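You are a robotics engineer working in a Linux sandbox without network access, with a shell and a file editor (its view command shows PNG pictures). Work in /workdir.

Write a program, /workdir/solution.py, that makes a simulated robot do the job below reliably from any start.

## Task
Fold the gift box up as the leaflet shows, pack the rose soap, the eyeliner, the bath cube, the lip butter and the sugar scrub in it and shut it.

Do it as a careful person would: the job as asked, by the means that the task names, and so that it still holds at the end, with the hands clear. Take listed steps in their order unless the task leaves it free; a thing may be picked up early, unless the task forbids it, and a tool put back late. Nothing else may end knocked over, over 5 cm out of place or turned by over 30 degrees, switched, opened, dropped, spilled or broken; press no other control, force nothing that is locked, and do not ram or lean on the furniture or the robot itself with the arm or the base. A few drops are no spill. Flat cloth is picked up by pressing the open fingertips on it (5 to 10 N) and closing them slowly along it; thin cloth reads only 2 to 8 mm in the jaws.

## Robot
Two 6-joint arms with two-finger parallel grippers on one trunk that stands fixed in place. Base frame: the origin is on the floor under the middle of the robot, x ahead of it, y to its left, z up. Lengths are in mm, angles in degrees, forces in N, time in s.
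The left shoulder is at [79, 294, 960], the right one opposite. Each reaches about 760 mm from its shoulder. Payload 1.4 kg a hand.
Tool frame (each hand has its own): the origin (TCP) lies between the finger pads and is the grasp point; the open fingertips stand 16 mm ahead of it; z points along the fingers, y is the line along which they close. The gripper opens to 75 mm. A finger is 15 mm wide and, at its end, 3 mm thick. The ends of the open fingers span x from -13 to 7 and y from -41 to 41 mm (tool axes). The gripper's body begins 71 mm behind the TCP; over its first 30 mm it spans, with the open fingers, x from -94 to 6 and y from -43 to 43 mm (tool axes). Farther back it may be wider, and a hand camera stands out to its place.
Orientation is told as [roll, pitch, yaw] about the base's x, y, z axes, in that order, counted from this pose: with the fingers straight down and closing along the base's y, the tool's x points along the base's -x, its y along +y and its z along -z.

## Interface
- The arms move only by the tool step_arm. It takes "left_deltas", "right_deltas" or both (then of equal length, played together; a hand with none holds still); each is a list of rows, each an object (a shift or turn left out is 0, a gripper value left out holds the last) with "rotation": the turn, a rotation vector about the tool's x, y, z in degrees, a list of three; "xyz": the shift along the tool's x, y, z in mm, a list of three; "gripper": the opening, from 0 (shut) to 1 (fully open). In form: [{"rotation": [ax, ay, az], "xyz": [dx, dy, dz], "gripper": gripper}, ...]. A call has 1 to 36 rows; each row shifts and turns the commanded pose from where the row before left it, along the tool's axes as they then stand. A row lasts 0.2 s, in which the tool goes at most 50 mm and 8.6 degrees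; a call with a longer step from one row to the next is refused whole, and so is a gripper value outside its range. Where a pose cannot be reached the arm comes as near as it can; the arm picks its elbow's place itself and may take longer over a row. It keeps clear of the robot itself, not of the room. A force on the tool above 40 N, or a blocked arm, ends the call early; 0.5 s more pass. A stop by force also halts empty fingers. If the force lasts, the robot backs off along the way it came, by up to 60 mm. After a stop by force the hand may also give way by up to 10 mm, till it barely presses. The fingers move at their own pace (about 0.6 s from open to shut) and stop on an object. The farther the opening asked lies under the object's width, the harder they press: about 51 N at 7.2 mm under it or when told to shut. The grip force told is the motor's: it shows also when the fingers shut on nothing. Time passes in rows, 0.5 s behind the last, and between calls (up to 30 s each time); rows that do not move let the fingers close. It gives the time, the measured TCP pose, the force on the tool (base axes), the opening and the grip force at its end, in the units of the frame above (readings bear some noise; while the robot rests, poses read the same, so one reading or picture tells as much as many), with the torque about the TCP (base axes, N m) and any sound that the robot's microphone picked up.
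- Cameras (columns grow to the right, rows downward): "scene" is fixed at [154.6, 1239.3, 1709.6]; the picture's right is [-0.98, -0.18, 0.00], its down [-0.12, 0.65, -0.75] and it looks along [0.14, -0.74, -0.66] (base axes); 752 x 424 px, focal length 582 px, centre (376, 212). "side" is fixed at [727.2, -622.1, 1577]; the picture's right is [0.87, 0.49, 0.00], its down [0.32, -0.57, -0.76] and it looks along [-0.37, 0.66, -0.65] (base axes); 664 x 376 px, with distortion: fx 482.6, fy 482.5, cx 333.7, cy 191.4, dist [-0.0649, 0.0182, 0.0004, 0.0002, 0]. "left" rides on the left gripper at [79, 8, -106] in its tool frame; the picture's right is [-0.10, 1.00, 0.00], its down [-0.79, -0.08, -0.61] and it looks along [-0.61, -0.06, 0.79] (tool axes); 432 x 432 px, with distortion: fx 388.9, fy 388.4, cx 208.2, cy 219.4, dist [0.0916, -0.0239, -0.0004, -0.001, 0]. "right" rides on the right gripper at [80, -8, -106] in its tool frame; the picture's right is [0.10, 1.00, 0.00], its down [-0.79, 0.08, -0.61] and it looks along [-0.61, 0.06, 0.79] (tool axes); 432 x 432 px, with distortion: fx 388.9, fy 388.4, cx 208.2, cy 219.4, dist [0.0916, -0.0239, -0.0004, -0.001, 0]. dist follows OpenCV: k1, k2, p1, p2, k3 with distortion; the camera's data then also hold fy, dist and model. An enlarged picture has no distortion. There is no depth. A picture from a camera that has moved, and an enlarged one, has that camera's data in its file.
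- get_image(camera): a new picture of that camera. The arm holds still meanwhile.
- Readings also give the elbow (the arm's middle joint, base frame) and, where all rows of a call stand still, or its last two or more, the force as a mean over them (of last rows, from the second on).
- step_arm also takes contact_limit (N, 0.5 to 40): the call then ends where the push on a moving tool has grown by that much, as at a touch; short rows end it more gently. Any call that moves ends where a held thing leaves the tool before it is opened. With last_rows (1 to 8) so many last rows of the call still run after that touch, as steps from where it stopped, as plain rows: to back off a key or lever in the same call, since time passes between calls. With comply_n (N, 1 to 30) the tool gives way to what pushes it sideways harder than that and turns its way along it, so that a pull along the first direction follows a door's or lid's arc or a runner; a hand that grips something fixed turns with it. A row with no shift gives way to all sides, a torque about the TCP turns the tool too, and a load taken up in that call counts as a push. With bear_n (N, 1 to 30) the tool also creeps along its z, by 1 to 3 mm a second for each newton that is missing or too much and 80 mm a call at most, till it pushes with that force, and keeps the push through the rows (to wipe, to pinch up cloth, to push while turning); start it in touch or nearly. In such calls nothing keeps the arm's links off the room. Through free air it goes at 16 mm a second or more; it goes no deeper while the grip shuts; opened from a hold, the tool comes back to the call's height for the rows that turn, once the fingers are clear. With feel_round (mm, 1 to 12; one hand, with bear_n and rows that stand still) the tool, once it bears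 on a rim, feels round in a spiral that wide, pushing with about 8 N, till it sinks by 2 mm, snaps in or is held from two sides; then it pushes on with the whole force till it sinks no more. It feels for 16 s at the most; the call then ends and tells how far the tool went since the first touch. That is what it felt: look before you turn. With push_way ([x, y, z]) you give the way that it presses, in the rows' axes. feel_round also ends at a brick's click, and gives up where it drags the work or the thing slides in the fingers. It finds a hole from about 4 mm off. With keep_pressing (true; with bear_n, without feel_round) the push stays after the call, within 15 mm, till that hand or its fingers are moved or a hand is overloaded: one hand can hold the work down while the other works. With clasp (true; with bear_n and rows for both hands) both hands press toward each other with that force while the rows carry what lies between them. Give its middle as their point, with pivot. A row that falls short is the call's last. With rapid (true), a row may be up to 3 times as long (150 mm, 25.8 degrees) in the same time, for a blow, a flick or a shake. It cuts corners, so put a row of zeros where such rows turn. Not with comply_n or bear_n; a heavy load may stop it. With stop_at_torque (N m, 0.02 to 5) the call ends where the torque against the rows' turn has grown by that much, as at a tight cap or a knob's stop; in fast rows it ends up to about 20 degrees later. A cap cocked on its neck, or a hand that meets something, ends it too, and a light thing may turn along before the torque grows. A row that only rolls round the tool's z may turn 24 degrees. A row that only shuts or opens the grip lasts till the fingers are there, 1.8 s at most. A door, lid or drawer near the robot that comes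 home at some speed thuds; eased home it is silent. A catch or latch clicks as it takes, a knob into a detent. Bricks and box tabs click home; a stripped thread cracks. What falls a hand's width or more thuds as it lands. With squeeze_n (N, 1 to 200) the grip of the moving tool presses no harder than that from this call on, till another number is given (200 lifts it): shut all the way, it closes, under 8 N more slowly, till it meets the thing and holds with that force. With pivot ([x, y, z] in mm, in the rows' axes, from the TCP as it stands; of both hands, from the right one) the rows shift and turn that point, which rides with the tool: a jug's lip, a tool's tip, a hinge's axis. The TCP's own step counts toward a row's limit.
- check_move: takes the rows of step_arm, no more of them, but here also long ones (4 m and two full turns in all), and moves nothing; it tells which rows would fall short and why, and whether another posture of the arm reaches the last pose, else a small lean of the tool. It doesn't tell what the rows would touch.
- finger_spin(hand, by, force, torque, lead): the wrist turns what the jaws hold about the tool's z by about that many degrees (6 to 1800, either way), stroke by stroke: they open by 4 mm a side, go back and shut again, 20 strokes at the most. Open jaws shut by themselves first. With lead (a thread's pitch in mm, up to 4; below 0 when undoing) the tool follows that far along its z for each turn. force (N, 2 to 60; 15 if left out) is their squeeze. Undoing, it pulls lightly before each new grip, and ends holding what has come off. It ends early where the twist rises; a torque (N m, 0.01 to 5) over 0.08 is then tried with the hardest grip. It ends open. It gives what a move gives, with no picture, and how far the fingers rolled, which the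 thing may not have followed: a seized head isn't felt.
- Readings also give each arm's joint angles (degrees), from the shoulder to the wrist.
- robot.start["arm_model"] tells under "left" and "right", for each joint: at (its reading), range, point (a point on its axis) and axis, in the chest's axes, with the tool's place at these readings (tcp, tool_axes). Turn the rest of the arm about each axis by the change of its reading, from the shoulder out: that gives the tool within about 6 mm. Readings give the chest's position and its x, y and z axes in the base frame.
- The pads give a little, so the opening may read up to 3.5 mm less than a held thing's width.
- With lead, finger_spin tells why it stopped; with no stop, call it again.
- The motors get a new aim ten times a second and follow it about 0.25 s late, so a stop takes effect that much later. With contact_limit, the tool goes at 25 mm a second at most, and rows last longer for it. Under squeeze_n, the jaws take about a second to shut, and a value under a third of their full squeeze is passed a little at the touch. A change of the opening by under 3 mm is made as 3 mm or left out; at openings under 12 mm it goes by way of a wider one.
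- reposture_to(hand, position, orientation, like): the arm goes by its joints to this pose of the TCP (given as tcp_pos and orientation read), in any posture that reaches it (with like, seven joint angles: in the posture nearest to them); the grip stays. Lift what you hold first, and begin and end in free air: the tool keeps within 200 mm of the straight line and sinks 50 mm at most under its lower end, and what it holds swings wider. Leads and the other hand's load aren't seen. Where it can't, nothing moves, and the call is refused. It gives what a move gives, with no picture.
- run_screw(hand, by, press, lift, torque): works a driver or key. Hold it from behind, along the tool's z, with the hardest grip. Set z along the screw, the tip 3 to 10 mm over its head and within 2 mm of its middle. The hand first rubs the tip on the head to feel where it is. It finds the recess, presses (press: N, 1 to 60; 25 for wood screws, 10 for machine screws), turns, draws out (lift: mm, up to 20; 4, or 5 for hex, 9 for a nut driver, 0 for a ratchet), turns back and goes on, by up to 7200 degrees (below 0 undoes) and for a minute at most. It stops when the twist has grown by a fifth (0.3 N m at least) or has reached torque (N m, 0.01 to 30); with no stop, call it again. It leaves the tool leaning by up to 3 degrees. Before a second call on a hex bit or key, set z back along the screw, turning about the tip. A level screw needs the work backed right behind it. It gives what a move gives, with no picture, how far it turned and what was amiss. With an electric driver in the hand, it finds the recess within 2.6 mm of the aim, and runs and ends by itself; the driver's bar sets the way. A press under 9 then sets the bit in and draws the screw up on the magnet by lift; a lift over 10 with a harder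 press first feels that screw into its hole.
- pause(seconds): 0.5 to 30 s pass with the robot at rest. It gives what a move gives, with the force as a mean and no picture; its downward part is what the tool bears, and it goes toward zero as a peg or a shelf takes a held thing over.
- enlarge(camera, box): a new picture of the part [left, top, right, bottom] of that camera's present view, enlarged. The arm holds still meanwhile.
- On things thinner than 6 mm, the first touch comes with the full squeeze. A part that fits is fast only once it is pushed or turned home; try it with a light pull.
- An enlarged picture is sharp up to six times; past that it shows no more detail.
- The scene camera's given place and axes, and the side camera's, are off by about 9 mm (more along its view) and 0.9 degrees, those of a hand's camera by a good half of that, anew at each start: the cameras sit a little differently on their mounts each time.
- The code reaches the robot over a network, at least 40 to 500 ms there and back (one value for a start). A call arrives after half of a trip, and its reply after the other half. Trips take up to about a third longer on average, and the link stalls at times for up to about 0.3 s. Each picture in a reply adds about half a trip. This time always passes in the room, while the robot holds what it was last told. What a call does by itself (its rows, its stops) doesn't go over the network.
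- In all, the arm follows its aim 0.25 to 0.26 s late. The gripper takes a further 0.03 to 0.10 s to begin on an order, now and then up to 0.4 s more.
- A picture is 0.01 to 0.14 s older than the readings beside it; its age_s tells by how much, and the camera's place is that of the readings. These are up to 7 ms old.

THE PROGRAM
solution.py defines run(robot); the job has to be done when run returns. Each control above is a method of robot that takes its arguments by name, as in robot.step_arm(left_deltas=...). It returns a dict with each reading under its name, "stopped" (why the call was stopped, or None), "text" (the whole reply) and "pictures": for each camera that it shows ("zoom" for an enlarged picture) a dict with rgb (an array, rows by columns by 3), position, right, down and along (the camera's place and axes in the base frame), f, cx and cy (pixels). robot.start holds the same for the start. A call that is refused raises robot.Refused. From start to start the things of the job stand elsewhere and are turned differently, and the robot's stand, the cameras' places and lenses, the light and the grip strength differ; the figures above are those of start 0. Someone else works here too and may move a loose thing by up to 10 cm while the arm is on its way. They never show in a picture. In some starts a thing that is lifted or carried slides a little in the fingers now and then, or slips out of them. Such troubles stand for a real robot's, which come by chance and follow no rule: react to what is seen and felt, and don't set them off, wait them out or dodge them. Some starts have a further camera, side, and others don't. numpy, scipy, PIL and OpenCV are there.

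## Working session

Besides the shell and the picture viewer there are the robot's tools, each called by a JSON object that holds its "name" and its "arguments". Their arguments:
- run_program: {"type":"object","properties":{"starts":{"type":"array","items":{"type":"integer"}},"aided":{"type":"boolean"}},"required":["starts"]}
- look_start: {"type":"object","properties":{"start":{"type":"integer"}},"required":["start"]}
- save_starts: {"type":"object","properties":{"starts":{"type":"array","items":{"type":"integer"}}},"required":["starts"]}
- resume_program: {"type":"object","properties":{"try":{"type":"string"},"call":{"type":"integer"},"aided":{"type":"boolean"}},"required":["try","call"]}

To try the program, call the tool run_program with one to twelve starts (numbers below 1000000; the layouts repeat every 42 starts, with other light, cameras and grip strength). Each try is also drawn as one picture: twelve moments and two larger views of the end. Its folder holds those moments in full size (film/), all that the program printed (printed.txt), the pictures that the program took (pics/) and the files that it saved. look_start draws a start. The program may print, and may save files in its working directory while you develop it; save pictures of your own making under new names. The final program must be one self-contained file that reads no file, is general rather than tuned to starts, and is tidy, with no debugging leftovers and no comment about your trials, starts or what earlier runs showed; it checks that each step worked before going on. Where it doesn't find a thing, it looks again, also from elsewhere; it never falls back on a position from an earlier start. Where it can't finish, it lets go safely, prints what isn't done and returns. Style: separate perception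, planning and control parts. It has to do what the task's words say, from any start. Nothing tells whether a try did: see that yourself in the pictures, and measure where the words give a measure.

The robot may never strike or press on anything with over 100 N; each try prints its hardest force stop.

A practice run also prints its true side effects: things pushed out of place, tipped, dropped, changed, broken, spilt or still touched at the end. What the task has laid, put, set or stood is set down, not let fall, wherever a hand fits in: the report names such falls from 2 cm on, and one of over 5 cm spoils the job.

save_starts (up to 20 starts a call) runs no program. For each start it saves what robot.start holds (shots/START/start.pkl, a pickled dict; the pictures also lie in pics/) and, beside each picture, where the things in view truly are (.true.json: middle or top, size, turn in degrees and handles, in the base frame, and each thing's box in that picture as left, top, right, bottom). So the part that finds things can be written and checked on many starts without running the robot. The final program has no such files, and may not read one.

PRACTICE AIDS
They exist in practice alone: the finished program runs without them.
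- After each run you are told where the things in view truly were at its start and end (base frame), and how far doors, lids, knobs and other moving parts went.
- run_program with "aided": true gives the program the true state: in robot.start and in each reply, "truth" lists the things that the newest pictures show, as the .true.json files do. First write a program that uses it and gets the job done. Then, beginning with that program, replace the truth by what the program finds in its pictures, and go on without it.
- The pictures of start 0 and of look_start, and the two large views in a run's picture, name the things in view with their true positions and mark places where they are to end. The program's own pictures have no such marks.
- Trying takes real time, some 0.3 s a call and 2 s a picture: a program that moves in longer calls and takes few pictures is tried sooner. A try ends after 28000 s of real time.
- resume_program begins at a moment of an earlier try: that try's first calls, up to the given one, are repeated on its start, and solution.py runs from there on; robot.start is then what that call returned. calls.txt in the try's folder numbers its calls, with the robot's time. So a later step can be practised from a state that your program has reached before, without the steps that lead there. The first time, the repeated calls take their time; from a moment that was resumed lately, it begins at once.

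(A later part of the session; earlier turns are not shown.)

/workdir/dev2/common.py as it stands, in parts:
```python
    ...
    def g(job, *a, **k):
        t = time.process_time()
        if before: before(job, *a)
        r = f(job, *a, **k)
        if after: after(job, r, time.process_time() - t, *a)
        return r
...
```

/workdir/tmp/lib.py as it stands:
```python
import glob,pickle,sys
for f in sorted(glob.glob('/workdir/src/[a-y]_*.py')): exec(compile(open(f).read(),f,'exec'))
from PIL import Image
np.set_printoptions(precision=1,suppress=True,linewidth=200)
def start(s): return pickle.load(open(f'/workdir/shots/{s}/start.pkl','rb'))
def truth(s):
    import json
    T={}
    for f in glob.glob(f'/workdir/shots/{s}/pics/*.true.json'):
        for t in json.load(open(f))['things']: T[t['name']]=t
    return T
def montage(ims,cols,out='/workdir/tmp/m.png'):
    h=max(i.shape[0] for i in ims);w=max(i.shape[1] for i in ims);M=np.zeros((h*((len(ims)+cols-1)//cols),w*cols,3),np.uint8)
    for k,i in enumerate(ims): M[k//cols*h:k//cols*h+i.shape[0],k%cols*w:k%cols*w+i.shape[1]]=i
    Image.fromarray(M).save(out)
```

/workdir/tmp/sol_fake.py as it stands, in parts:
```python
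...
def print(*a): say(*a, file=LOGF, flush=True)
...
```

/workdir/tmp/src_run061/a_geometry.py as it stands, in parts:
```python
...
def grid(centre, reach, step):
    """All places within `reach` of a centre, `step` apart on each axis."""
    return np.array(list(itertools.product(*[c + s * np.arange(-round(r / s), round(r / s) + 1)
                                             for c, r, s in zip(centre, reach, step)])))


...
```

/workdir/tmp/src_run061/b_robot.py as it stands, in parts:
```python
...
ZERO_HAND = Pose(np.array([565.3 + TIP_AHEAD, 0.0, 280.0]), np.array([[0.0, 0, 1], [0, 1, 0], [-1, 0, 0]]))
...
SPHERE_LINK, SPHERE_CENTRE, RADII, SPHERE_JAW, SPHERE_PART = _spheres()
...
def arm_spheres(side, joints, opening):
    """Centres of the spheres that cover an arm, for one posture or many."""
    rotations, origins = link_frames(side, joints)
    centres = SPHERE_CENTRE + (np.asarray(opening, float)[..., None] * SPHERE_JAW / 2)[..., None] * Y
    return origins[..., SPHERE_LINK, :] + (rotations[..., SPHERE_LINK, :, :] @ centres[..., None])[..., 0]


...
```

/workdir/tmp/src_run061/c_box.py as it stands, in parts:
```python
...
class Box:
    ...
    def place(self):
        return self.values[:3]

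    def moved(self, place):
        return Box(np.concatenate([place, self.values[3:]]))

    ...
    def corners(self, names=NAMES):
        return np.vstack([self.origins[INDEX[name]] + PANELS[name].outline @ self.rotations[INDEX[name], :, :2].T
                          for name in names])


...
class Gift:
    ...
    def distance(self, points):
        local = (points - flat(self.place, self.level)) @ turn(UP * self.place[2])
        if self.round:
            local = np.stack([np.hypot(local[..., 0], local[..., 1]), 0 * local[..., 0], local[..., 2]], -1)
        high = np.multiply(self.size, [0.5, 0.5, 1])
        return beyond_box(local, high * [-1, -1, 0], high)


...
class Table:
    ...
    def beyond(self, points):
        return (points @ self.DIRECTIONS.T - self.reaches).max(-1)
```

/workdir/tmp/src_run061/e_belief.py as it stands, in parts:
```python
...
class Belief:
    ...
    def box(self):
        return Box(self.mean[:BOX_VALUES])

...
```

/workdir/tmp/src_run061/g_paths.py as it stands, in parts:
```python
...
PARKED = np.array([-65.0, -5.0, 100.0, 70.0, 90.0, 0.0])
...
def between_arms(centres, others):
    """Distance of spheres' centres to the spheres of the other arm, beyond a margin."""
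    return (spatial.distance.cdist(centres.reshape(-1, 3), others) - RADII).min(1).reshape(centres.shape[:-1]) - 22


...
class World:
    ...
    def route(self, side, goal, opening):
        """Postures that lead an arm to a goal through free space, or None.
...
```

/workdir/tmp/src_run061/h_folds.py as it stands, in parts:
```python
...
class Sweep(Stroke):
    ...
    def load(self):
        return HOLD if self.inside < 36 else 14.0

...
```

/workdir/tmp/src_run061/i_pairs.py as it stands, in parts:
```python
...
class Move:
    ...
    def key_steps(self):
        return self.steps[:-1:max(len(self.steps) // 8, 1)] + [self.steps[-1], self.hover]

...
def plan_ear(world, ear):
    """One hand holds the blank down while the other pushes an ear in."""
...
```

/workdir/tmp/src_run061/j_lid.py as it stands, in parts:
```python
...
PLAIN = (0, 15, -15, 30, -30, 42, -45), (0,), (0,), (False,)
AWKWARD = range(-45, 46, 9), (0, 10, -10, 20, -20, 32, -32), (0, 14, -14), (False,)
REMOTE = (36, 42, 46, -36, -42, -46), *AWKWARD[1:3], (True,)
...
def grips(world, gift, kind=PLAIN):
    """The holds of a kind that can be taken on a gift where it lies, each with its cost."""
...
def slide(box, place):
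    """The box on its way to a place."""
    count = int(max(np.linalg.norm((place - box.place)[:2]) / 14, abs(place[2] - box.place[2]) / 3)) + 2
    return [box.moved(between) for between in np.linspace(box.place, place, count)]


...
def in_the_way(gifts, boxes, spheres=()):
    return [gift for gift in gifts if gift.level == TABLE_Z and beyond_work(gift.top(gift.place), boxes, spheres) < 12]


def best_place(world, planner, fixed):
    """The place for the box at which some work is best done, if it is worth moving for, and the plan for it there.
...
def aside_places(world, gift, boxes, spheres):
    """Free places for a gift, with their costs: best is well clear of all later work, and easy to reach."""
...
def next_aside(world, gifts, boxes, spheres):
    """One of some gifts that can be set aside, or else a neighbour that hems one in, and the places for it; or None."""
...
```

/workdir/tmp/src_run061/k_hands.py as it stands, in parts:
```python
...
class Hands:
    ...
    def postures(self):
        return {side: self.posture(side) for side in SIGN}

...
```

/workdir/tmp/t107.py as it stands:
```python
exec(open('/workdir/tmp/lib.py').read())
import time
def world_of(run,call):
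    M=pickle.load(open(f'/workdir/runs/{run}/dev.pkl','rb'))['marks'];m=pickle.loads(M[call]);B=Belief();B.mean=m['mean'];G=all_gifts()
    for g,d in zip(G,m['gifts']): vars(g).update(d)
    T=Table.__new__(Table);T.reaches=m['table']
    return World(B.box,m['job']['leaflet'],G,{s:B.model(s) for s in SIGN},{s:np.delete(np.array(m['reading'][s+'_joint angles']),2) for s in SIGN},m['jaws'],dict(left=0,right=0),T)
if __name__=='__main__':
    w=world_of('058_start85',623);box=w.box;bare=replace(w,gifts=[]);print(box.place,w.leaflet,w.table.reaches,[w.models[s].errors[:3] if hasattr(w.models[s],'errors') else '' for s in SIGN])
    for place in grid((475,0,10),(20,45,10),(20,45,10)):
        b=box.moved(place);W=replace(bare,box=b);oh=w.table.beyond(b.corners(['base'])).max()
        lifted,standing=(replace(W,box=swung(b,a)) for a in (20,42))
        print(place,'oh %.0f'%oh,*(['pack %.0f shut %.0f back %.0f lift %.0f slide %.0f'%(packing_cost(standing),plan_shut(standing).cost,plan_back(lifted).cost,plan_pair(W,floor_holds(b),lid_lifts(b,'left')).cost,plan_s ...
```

```bash
cd /workdir && grep -n -B7 -A5 "STOP 120" runs/061_start527/log.txt | cut -c1-220; grep -n -B6 -A5 "STOP 647" runs/061_start528/log.txt | cut -c1-220;  grep -n -B6 -A3 "STOP 126" runs/061_start518/log.txt | cut -c1-220; grep -B3 -A3 "STOP 422" runs/061_start520/log.txt | cut -c1-200; cat > tmp/t114.py <<'EOF'
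__name__='x'
exec(open('/workdir/tmp/t107.py').read())
w=world_of('061_start505',368);box=w.box;print(box.place,w.leaflet,[(g.name,g.place) for g in w.gifts])
pl=lambda W:plan_ear(W,'right front ear');fixed=[]
for i in range(4):
    t=time.time();place,plan=best_place(w,pl,fixed);print(place,plan.cost,time.time()-t,'crowded',pl(w).cost)
    if not plan.moves: break
    spheres=[c for m in plan.moves for c in w.spheres(m.side,m.key_steps())];boxes=[box] if place is None else slide(box,place)
    G=in_the_way(w.gifts,boxes,spheres);print([g.name for g in G],[len(aside_places(w,g,boxes,spheres)) for g in G],[[len(grips(w,g,k)) for k in (PLAIN,AWKWARD,REMOTE)] for g in G]);e=next_aside(w,G,boxes,spheres);print(e and e[0].name)
    fixed+=G
EOF
python3 tmp/t114.py
```

```text
74-SEEN n2 531,230,20 ls=44
75-  mark 107
76-PLAN 107 0s Sweep ls a44 in30 top35 lean-15 K2.0
77-  look #110 left 0.97 [-3.1  2.9  0.5] 
78-  move #111 t209 l [-90.6  -8.   14.9] tilt-0.2 F [-1 -1  2] w74.9/75 g0 | 535,228,20 ls=44
79-  touch #116 t214 l [-90.2  -7.8   4.6] tilt-0.1 F [-4  2 10] w74.5/75 g0 | 536,227,20 ls=44
80-  insist #118 t220 l [-73.4   2.5   6.2] tilt37.5 F [-2 -4 22] w2.9/3 g3 | 538,231,20 ls=126
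81:  STOP 120 stopped in row 1 (left hand): the force on the tool passed its limit at 51 N (the readings []
82-  insist #120 t227 l [-71.9  -1.3  11. ] tilt36.6 F [-5 -2  6] w20.9/21 g0 | 548,230,20 ls=106
83-  look #121 scene 1.00 [3.5 7.4 4.5] ls-36
84-  look #123 right 0.00 [2.5 6.4 4.5] ls-37
85-  look #125 right 0.00 [2.5 6.4 4.5] ls-37
86-  look #127 right 0.00 [2.5 6.4 4.5] ls-37
486-  insist #643 t1252 r [ -4.5 -41.8  76.1] tilt-0.3 F [ 1  0 -1] w0.0/0 g45 | 378,67,9 fro=90 inn=96 lfe=90 ls=89 lid=21 rfe=90 rs=89 top=83 tuc=56
487-  look #644 scene 0.00 [-3.2  3.2 -0. ] top+12 inn-11 lid+5 tuc+5
488-  look #646 left 0.89 [-2.   2.8  0.1] top+12 inn-11
489-SEEN n2 376,69,9 bac=37 fro=90 inn=85(-11) lbe=88 lfe=88 ls=91 lw=91 lid=21 rbe=80 rfe=88 rs=90 rw=83 top=95(+12) tuc=61(+5)
490-  mark 646
491-MARK raise_back 646 t1260 wall3276 cpu417 378,67,9 fro=90 inn=96 lbe=87 lfe=90 ls=89 lw=89 rfe=90 rs=89 top=83
492:  STOP 647 None ['left hand out of reach, approached as far as the arm can: row 9 (row 9: the arm would meet the other arm; short by 31.0 mm and 7.0 degrees)']
493-  sight #650 right rs 1.12 [ 376 -173   22] err [ 1 -1  0] tilt 0 z740
494-CARRY 650 rose soap right 90 0 [ 376 -173   22] [342 100   9]
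495-  move #653 t1278 r [ -38.  -241.2    3.8] tilt0.0 F [-1  0  1] w58.0/58 g0 | 378,67,9 fro=90 inn=96 lbe=87 lfe=90 ls=89 rbe=84 rfe=90 rs=89 top=83
496-  carry #655 t1286 r [-23.7  31.1  22.1] tilt0.1 F [-4 -5  0] w39.6/0 g15 | 378,67,9 bac=37 fro=90 inn=96 lbe=87 lfe=90 ls=89 rbe=84 rs=89 top=83
497-  touch #659 t1289 r [-29.   38.3   8. ] tilt-0.1 F [4 4 6] w39.6/0 g16 | 378,67,9 bac=37 fro=90 inn=96 lbe=87 lfe=90 ls=89 rbe=84 rs=89 top=83
84-SEEN n2 467,154,-17 ls=29
85-  mark 120
86-PLAN 120 0s Pry ls a29 in3 top30 lean0 K2.4
87-  look #122 left 0.96 [-2.4 -0.5  0.1] 
88-  move #123 t217 l [-107.8  -42.6   13.4] tilt-3.5 F [0 1 2] w56.5/57 g0 | 470,155,-18 ls=27
89-  touch #125 t219 l [-106.6  -39.1    2.5] tilt-2.6 F [-4  0 17] w56.3/57 g0 | 470,155,-18 ls=27
90:  STOP 126 stopped in row 4 (left hand): the force on the tool passed its limit at 40 N (the readings []
91-  insist #126 t222 l [-105.9  -39.5    2. ] tilt-2.8 F [-2 -3 14] w44.9/45 g5 | 468,155,-18 ls=28
92-  insist #127 t225 l [-114.7  -37.7   67. ] tilt-1.1 F [ 0  0 -1] w74.6/75 g0 | 472,156,-17 ls=27
93-  look #128 scene 0.99 [-1.9 -0.8 -0.5] 
  touch #419 t829 l [ 74.  -79.9  62.1] tilt-0.1 F [-4  1  4] w0.0/0 g35 | 414,136,0 fro=90 inn=120 lbe=86 lfe=90 ls=88 rbe=85 rfe=90 rs=88 top=60
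  lock #420 t830 l [ 71.3 -82.1  61. ] tilt-0.2 F [ 0  1 11] w0.0/0 g36 | 414,136,0 fro=90 inn=120 lbe=86 lfe=90 ls=88 rbe=85 rfe=90 rs=88 top=60
  lock #421 t832 l [ 72.7 -81.5  61.3] tilt-0.1 F [ 2 -1 22] w0.0/0 g36 | 414,136,0 fro=90 inn=119 lbe=86 lfe=90 ls=88 rbe=85 rfe=90 rs=88 top=60
  STOP 422 None ["right hand out of reach, approached as far as the arm can: row 1 (row 1: the arm can't take that pose from this posture; short by 0.0 mm and 3.0 degre"]
  grip #422 t834 r [-43.3 -82.4  29. ] tilt-0.0 F [0 1 1] w12.7/13 g10 | 414,136,1 fro=90 inn=103 lbe=86 lfe=90 ls=88 rbe=85 rfe=90 rs=88 top=70
  grip #423 t836 r [-42.2 -85.4  28.2] tilt0.3 F [0 0 0] w8.5/0 g51 | 414,136,0 fro=90 inn=107 lbe=86 lfe=90 ls=88 rbe=84 rfe=90 rs=88 top=73
  lock #424 t837 l [ 71.8 -80.1  59. ] tilt-1.1 F [ 0  1 27] w0.0/0 g35 | 414,136,0 fro=90 inn=107 lbe=86 lfe=90 ls=88 rbe=84 rfe=90 rs=88 top=73
[492.2 183.2  18.6] [746.9 221.9  12.2] [('rose soap', array([ 683.4, -127. ,   79.5])), ('eyeliner', array([661.7, -29.1,  52.6])), ('bath cube', array([ 623.9, -129.3,   77.2])), ('lip butter', array([ 439.1, -172.4,    0. ])), ('sugar scrub', array([500.8, -53.6,   0. ]))]
[495.  45. -20.] 18.951713412040704 28.197600603103638 crowded inf
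['lip butter', 'sugar scrub'] [0, 0] [[46, 674, 293], [15, 269, 112]]
None
None inf 9.152036666870117 crowded inf
```

View /workdir/runs/061_start505/film.png

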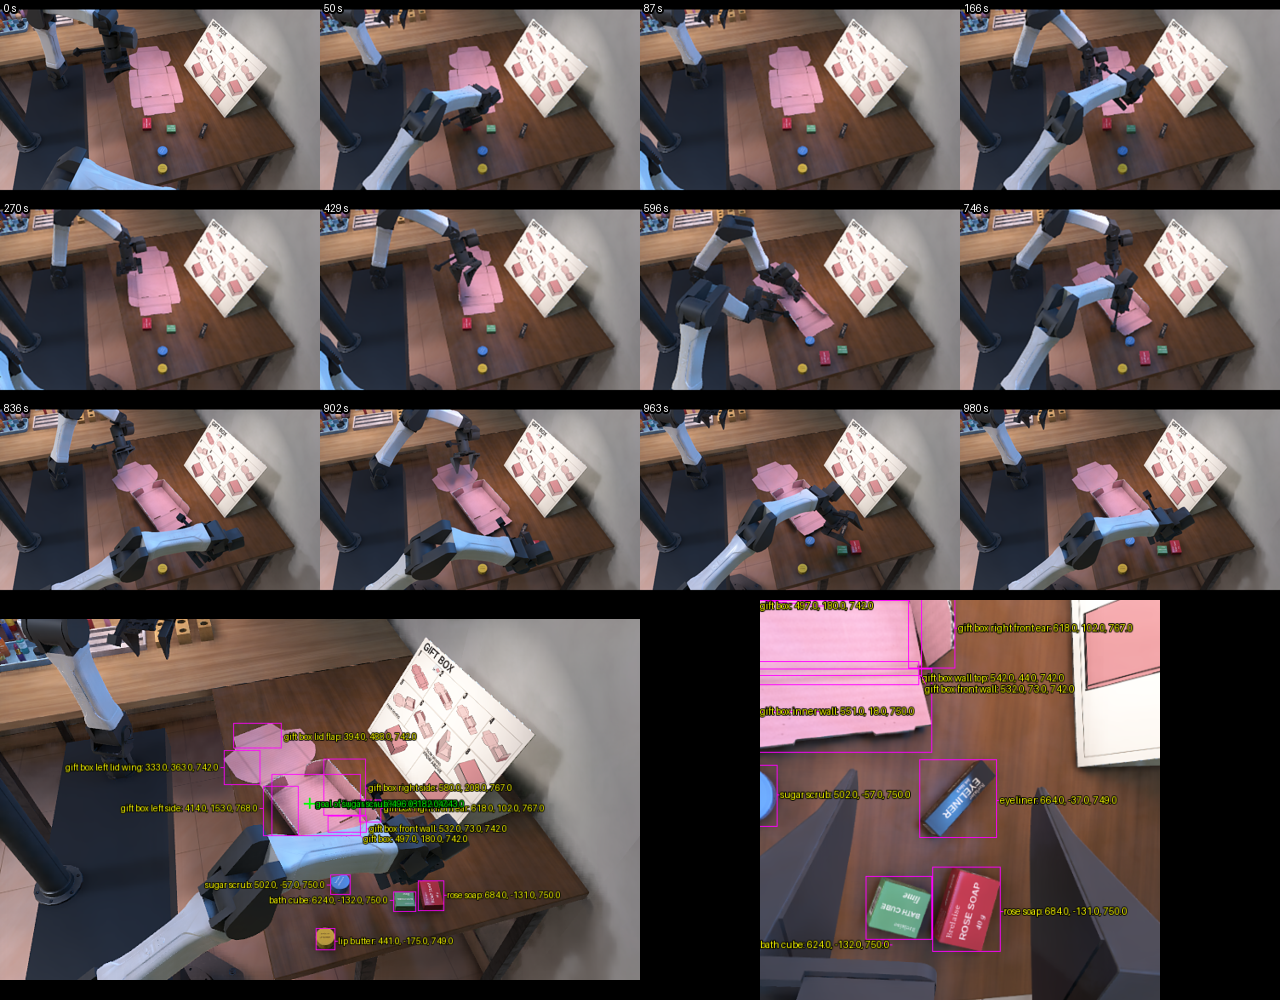

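```bash
cd /workdir && cat > tmp/t115.py <<'EOF'
__name__0=__name__;__name__='x'
exec(open('/workdir/tmp/t107.py').read())
__name__=__name__0
from multiprocessing import Pool
w=world_of('061_start505',int(sys.argv[1]));box=w.box;bare=replace(w,gifts=[])
def one(place):
    b=box.moved(place);oh=w.table.beyond(b.corners(['base'])).max()
    if oh>60: return
    plan=plan_ear(replace(bare,box=b),'right front ear')
    if not plan.moves: return
    spheres=[c for m in plan.moves for c in w.spheres(m.side,m.key_steps())];boxes=slide(box,place);G=in_the_way(w.gifts,boxes,spheres)
    return '%s oh%d c%d %s'%(place.astype(int),oh,plan.cost,[(g.name[:3],len(aside_places(w,g,boxes,spheres))) for g in G])
if __name__=='__main__':
    print(w.table.reaches)
    for r in Pool(2).imap(one,grid((475,90,0),(40,90,30),(20,45,10))):
        if r: print(r)
EOF
grep "mark" runs/061_start505/log.txt | tr '\n' ' '; python3 tmp/t115.py 368
```

```text
  mark 64   mark 74   mark 85   mark 98   mark 109   mark 120   mark 132   mark 142   mark 157   mark 169   mark 183   mark 200   mark 219   mark 227   mark 237   mark 251   mark 267   mark 283   mark 296   mark 315   mark 332   mark 346   mark 351   mark 373   mark 393 [ 916.3  932.9  931.4  596.7  528.4  449.8 -375.3 -420.  -411.4  109.5  172.4  231.9]
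[455   0   0] oh53 c27 [('lip', 0), ('sug', 0)]
[455  45   0] oh47 c33 [('lip', 0), ('sug', 0)]
[475   0 -30] oh58 c10 [('lip', 1), ('sug', 1)]
[475   0 -20] oh53 c13 [('lip', 0), ('sug', 0)]
[475   0 -10] oh45 c26 [('lip', 0), ('sug', 0)]
[475   0   0] oh33 c33 [('bat', 0), ('lip', 0), ('sug', 0)]
[475  45 -30] oh58 c12 [('lip', 0), ('sug', 0)]
[475  45 -20] oh51 c13 [('lip', 0), ('sug', 0)]
[475  45 -10] oh40 c27 [('lip', 0), ('sug', 0)]
[475  90 -30] oh58 c12 [('sug', 8)]
[475  90 -20] oh51 c29 [('sug', 7)]
[475  90 -10] oh40 c35 [('sug', 5)]
[475 135 -30] oh58 c24 [('sug', 18)]
[475 135 -20] oh51 c35 [('sug', 18)]
[495   0 -30] oh38 c19 [('lip', 0), ('sug', 0)]
[495   0 -20] oh33 c18 [('lip', 0), ('sug', 0)]
[495   0 -10] oh25 c27 [('bat', 0), ('lip', 0), ('sug', 0)]
[495  45 -30] oh38 c17 [('lip', 0), ('sug', 0)]
[495  45 -20] oh31 c18 [('lip', 0), ('sug', 0)]
[495  45 -10] oh20 c35 [('lip', 0), ('sug', 0)]
[495  90 -30] oh38 c25 [('sug', 9)]
[495  90 -20] oh31 c35 [('sug', 5)]
[495 135 -30] oh38 c37 [('sug', 18)]
[515   0 -30] oh18 c31 [('lip', 0), ('sug', 0)]
[515   0 -20] oh14 c34 [('bat', 2), ('lip', 0), ('sug', 0)]
[515   0 -10] oh5 c35 [('bat', 0), ('lip', 0), ('sug', 0)]
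[515  45 -30] oh18 c31 [('lip', 1), ('sug', 0)]
[515  45 -20] oh11 c28 [('bat', 0), ('sug', 0)]
[515  90 -30] oh18 c36 [('sug', 7)]
```

```bash
cd /workdir && cat > tmp/t116.py <<'EOF'
__name__='x'
exec(open('/workdir/tmp/t107.py').read())
w=world_of('061_start528',646);D=pickle.load(open('/workdir/runs/061_start528/dev.pkl','rb'))
print(w.postures,w.openings)
path=w.route('left',PARKED,75);print(path)
for l in D['log']:
    if 646<=l['call']<=649: print(l['call'],np.delete(l['r']['left_joint angles'],2),np.delete(l['r']['right_joint angles'],2),[x for x in l['r']['text'].split('\n') if 'reach' in x])
o=arm_spheres('right',w.postures['right'],w.openings['right']);a=w.postures['left']
for b in path:
    for q in np.linspace(a,b,16):
        c=arm_spheres('left',q,75);d=spatial.distance.cdist(c,o)-RADII-RADII[:,None];i,j=np.unravel_index(d.argmin(),d.shape)
        print(q,'%.0f'%d.min(),SPHERE_LINK[i],(SPHERE_CENTRE[i]-ZERO_HAND.point)@ZERO_HAND.axes,SPHERE_LINK[j],(SPHERE_CENTRE[j]-ZERO_HAND.point)@ZERO_HAND.axes,'true %.0f'%((between_arms(w.models['left'].spheres(q,75),w.models['right'].spheres(w.postures['right'],w.openings['right']))-RADII).min()+22))
    a=b
EOF
python3 tmp/t116.py; grep -h "meet the other arm" runs/0[56]*/log.txt | cut -c1-190
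```

```text
{'left': array([ 70.4,   6.8, 124.2,  70.1, 132.3,   3.4]), 'right': array([ 53.6,  40.9,  82.1,  50.9,  90. , -92.5])} {'left': 75.0, 'right': 0.0}
[array([ 76.4,  -4.6, 113.2,  72. , 129.2,   4.9]), array([ 73.6,  -8.8,  99.2,  77. , 124.3,  14.2]), array([-57. , -11.2,  89.7,  70.2,  86.2,   0.3]), array([-65.,  -5., 100.,  70.,  90.,   0.])]
646 [ 70.4   6.8 124.2  70.1 132.3   3.4] [ 53.6  40.9  82.1  50.9  90.  -92.5] []
647 [ 55.2  -9.6  98.4  76.1 119.   12.6] [ 53.6  40.9  82.1  50.9  90.  -92.5] ['left hand out of reach, approached as far as the arm can: row 9 (row 9: the arm would meet the other arm; short by 31.0 mm and 7.0 degrees)']
648 [-65.6  -4.7 100.1  69.7  90.   -0.3] [ 53.6  40.9  82.1  50.9  90.  -92.5] []
649 [-65.6  -4.7 100.1  69.7  90.   -0.3] [ 23.7  29.7 105.3  40.1  90.4   4.1] []
[ 70.4   6.8 124.2  70.1 132.3   3.4] 26 5 [-80.  12. -80.] 4 [ -44.     0.  -173.3] true 49
[ 70.8   6.  123.5  70.2 132.1   3.5] 25 5 [-80.  12. -80.] 4 [ -44.     0.  -173.3] true 49
[ 71.2   5.3 122.7  70.3 131.9   3.6] 25 5 [-80.  12. -80.] 4 [ -44.     0.  -173.3] true 49
[ 71.6   4.5 122.   70.5 131.7   3.7] 26 5 [-80.  12. -80.] 4 [ -44.     0.  -173.3] true 50
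[ 72.    3.8 121.3  70.6 131.5   3.8] 27 5 [-80.  12. -80.] 4 [ -44.     0.  -173.3] true 52
[ 72.4   3.  120.5  70.7 131.3   3.9] 29 5 [-80.  12. -80.] 4 [ -44.     0.  -173.3] true 54
[ 72.8   2.3 119.8  70.8 131.1   4. ] 32 5 [-80.  12. -80.] 4 [ -44.     0.  -173.3] true 55
[ 73.2   1.5 119.1  71.  130.9   4.1] 29 5 [-80.  12. -80.] 3 [ -44.     0.  -256.3] true 53
[ 73.6   0.7 118.4  71.1 130.7   4.2] 26 5 [-80.  12. -80.] 3 [ -44.     0.  -256.3] true 52
[ 74.   -0.  117.6  71.2 130.5   4.3] 25 5 [-80.  12. -80.] 3 [ -44.     0.  -256.3] true 52
[ 74.4  -0.8 116.9  71.3 130.3   4.4] 23 5 [-80.  12. -80.] 3 [ -44.     0.  -256.3] true 51
[ 74.8  -1.5 116.2  71.5 130.1   4.5] 23 5 [-80.  12. -80.] 3 [ -44.     0.  -256.3] true 50
[ 75.2  -2.3 115.4  71.6 129.9   4.6] 23 5 [-80.  12. -80.] 3 [ -44.     0.  -256.3] true 47
[ 75.6  -3.1 114.7  71.7 129.7   4.7] 24 5 [-80.  12. -80.] 3 [ -44.     0.  -256.3] true 46
[ 76.   -3.8 114.   71.8 129.5   4.8] 25 5 [-80.  12. -80.] 3 [ -44.     0.  -256.3] true 45
[ 76.4  -4.6 113.2  72.  129.2   4.9] 27 5 [-80.  12. -80.] 3 [ -44.     0.  -256.3] true 44
[ 76.4  -4.6 113.2  72.  129.2   4.9] 27 5 [-80.  12. -80.] 3 [ -44.     0.  -256.3] true 44
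[ 76.2  -4.9 112.3  72.3 128.9   5.5] 26 5 [-80.  12. -80.] 2 [ -44.     0.  -306.3] true 42
[ 76.   -5.1 111.4  72.6 128.6   6.1] 24 5 [-80.  12. -80.] 2 [ -44.     0.  -306.3] true 41
[ 75.9  -5.4 110.4  73.  128.3   6.7] 23 5 [-80.  12. -80.] 2 [ -44.     0.  -306.3] true 38
[ 75.7  -5.7 109.5  73.3 127.9   7.4] 22 3 [-112.     0.  -182.3] 2 [ -35.     0.  -456.3] true 37
[ 75.5  -6.  108.6  73.6 127.6   8. ] 21 3 [-112.     0.  -182.3] 2 [ -35.     0.  -456.3] true 35
[ 75.3  -6.3 107.6  74.  127.3   8.6] 20 3 [-112.     0.  -182.3] 2 [ -35.     0.  -456.3] true 34
[ 75.1  -6.5 106.7  74.3 126.9   9.2] 19 3 [-112.     0.  -182.3] 2 [ -35.     0.  -456.3] true 34
[ 74.9  -6.8 105.7  74.7 126.6   9.8] 19 3 [-112.     0.  -182.3] 2 [ -35.     0.  -456.3] true 33
[ 74.7  -7.1 104.8  75.  126.3  10.5] 20 3 [-112.     0.  -182.3] 2 [ -35.     0.  -456.3] true 34
[ 74.5  -7.4 103.9  75.3 125.9  11.1] 21 3 [-112.     0.  -182.3] 2 [ -35.     0.  -456.3] true 35
[ 74.3  -7.7 102.9  75.7 125.6  11.7] 22 3 [-112.     0.  -182.3] 2 [ -35.     0.  -456.3] true 36
[ 74.2  -7.9 102.   76.  125.3  12.3] 24 3 [-112.     0.  -182.3] 2 [ -35.     0.  -456.3] true 37
[ 74.   -8.2 101.1  76.3 124.9  13. ] 27 3 [-112.     0.  -182.3] 2 [ -35.     0.  -456.3] true 39
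[ 73.8  -8.5 100.1  76.7 124.6  13.6] 29 3 [-112.     0.  -182.3] 2 [ -35.     0.  -456.3] true 42
[ 73.6  -8.8  99.2  77.  124.3  14.2] 33 3 [-112.     0.  -182.3] 2 [ -35.     0.  -456.3] true 45
[ 73.6  -8.8  99.2  77.  124.3  14.2] 33 3 [-112.     0.  -182.3] 2 [ -35.     0.  -456.3] true 45
[ 64.9  -8.9  98.5  76.6 121.7  13.3] 24 5 [-80. -12. -80.] 2 [ -44.     0.  -351.3] true 35
[ 56.2  -9.1  97.9  76.1 119.2  12.3] 10 5 [-80. -12. -80.] 2 [ -44.     0.  -306.3] true 29
[ 47.5  -9.3  97.3  75.6 116.6  11.4] 5 5 [-80. -12. -80.] 3 [ -44.     0.  -256.3] true 23
[ 38.8  -9.4  96.6  75.2 114.1  10.5] 18 5 [-80. -12. -80.] 3 [ -44.     0.  -256.3] true 24
[ 30.1  -9.6  96.   74.7 111.6   9.6] 49 5 [-80. -12. -80.] 3 [ -44.     0.  -256.3] true 45
[ 21.4  -9.7  95.4  74.3 109.    8.6] 70 5 [-14.  -3. -14.] 3 [-112.     0.  -182.3] true 79
[ 12.7  -9.9  94.7  73.8 106.5   7.7] 99 5 [-14.  -3. -14.] 3 [-112.     0.  -182.3] true 114
[  4.  -10.1  94.1  73.4 103.9   6.8] 129 5 [ -3. -10. -62.] 3 [-112.     0.  -182.3] true 145
[ -4.7 -10.2  93.5  72.9 101.4   5.8] 159 5 [ -3. -10. -62.] 3 [-112.     0.  -182.3] true 177
[-13.4 -10.4  92.8  72.5  98.9   4.9] 192 5 [ -3. -10. -62.] 3 [-112.     0.  -182.3] true 209
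[-22.1 -10.5  92.2  72.   96.3   4. ] 226 5 [ -3. -10. -62.] 3 [-112.     0.  -182.3] true 243
[-30.8 -10.7  91.6  71.6  93.8   3. ] 243 1 [ 280.     0.  -501.3] 5 [ -76.  -26. -103.] true 265
[-39.6 -10.8  90.9  71.1  91.2   2.1] 246 1 [ 280.     0.  -501.3] 5 [ -76.  -26. -103.] true 268
[-48.3 -11.   90.3  70.7  88.7   1.2] 249 1 [ 280.     0.  -501.3] 5 [ -76.  -26. -103.] true 271
[-57.  -11.2  89.7  70.2  86.2   0.3] 252 1 [ 280.     0.  -501.3] 5 [ -76.  -26. -103.] true 274
[-57.  -11.2  89.7  70.2  86.2   0.3] 252 1 [ 280.     0.  -501.3] 5 [ -76.  -26. -103.] true 274
[-57.5 -10.7  90.3  70.2  86.4   0.2] 253 1 [ 280.     0.  -501.3] 5 [ -76.  -26. -103.] true 274
[-58.  -10.3  91.   70.2  86.7   0.2] 253 1 [ 280.     0.  -501.3] 5 [ -76.  -26. -103.] true 274
[-58.6  -9.9  91.7  70.2  86.9   0.2] 253 1 [ 280.     0.  -501.3] 5 [ -76.  -26. -103.] true 274
[-59.1  -9.5  92.4  70.1  87.2   0.2] 253 1 [ 280.     0.  -501.3] 5 [ -76.  -26. -103.] true 274
[-59.6  -9.1  93.1  70.1  87.4   0.2] 253 1 [ 280.     0.  -501.3] 5 [ -76.  -26. -103.] true 275
[-60.2  -8.7  93.8  70.1  87.7   0.2] 253 1 [ 280.     0.  -501.3] 5 [ -76.  -26. -103.] true 275
[-60.7  -8.3  94.5  70.1  88.    0.1] 254 1 [ 280.     0.  -501.3] 5 [ -76.  -26. -103.] true 275
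[-61.2  -7.9  95.2  70.1  88.2   0.1] 254 1 [ 280.     0.  -501.3] 5 [ -76.  -26. -103.] true 275
[-61.8  -7.5  95.9  70.1  88.5   0.1] 254 1 [ 280.     0.  -501.3] 5 [ -76.  -26. -103.] true 275
[-62.3  -7.1  96.6  70.1  88.7   0.1] 254 1 [ 280.     0.  -501.3] 5 [ -76.  -26. -103.] true 276
[-62.9  -6.6  97.2  70.1  89.    0.1] 254 1 [ 280.     0.  -501.3] 5 [ -76.  -26. -103.] true 276
[-63.4  -6.2  97.9  70.   89.2   0.1] 255 1 [ 280.     0.  -501.3] 5 [ -76.  -26. -103.] true 276
[-63.9  -5.8  98.6  70.   89.5   0. ] 255 1 [ 280.     0.  -501.3] 5 [ -76.  -26. -103.] true 276
[-64.5  -5.4  99.3  70.   89.7   0. ] 255 1 [ 280.     0.  -501.3] 5 [ -76.  -26. -103.] true 276
[-65.  -5. 100.  70.  90.   0.] 255 1 [ 280.     0.  -501.3] 5 [ -76.  -26. -103.] true 276
  STOP 417 None ['right hand out of reach, approached as far as the arm can: row 7 (row 7: the arm would meet the other arm; short by 9.0 mm and 0.0 degrees)']
  STOP 123 None ['left hand out of reach, approached as far as the arm can: row 10 (row 10: the arm would meet the other arm; short by 9.0 mm and 4.0 degrees)']
  STOP 335 None ['right hand out of reach, approached as far as the arm can: row 7 (row 7: the arm would meet the other arm; short by 3.0 mm and 0.0 degrees)']
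  STOP 344 None ['right hand out of reach, approached as far as the arm can: row 7 (row 7: the arm would meet the other arm; short by 12.0 mm and 0.0 degrees)']
  STOP 353 None ['right hand out of reach, approached as far as the arm can: row 7 (row 7: the arm would meet the other arm; short by 6.0 mm and 0.0 degrees)']
  STOP 429 None ['right hand out of reach, approached as far as the arm can: row 7 (row 7: the arm would meet the other arm; short by 9.0 mm and 0.0 degrees)']
  STOP 647 None ['left hand out of reach, approached as far as the arm can: row 9 (row 9: the arm would meet the other arm; short by 31.0 mm and 7.0 degrees)']
```

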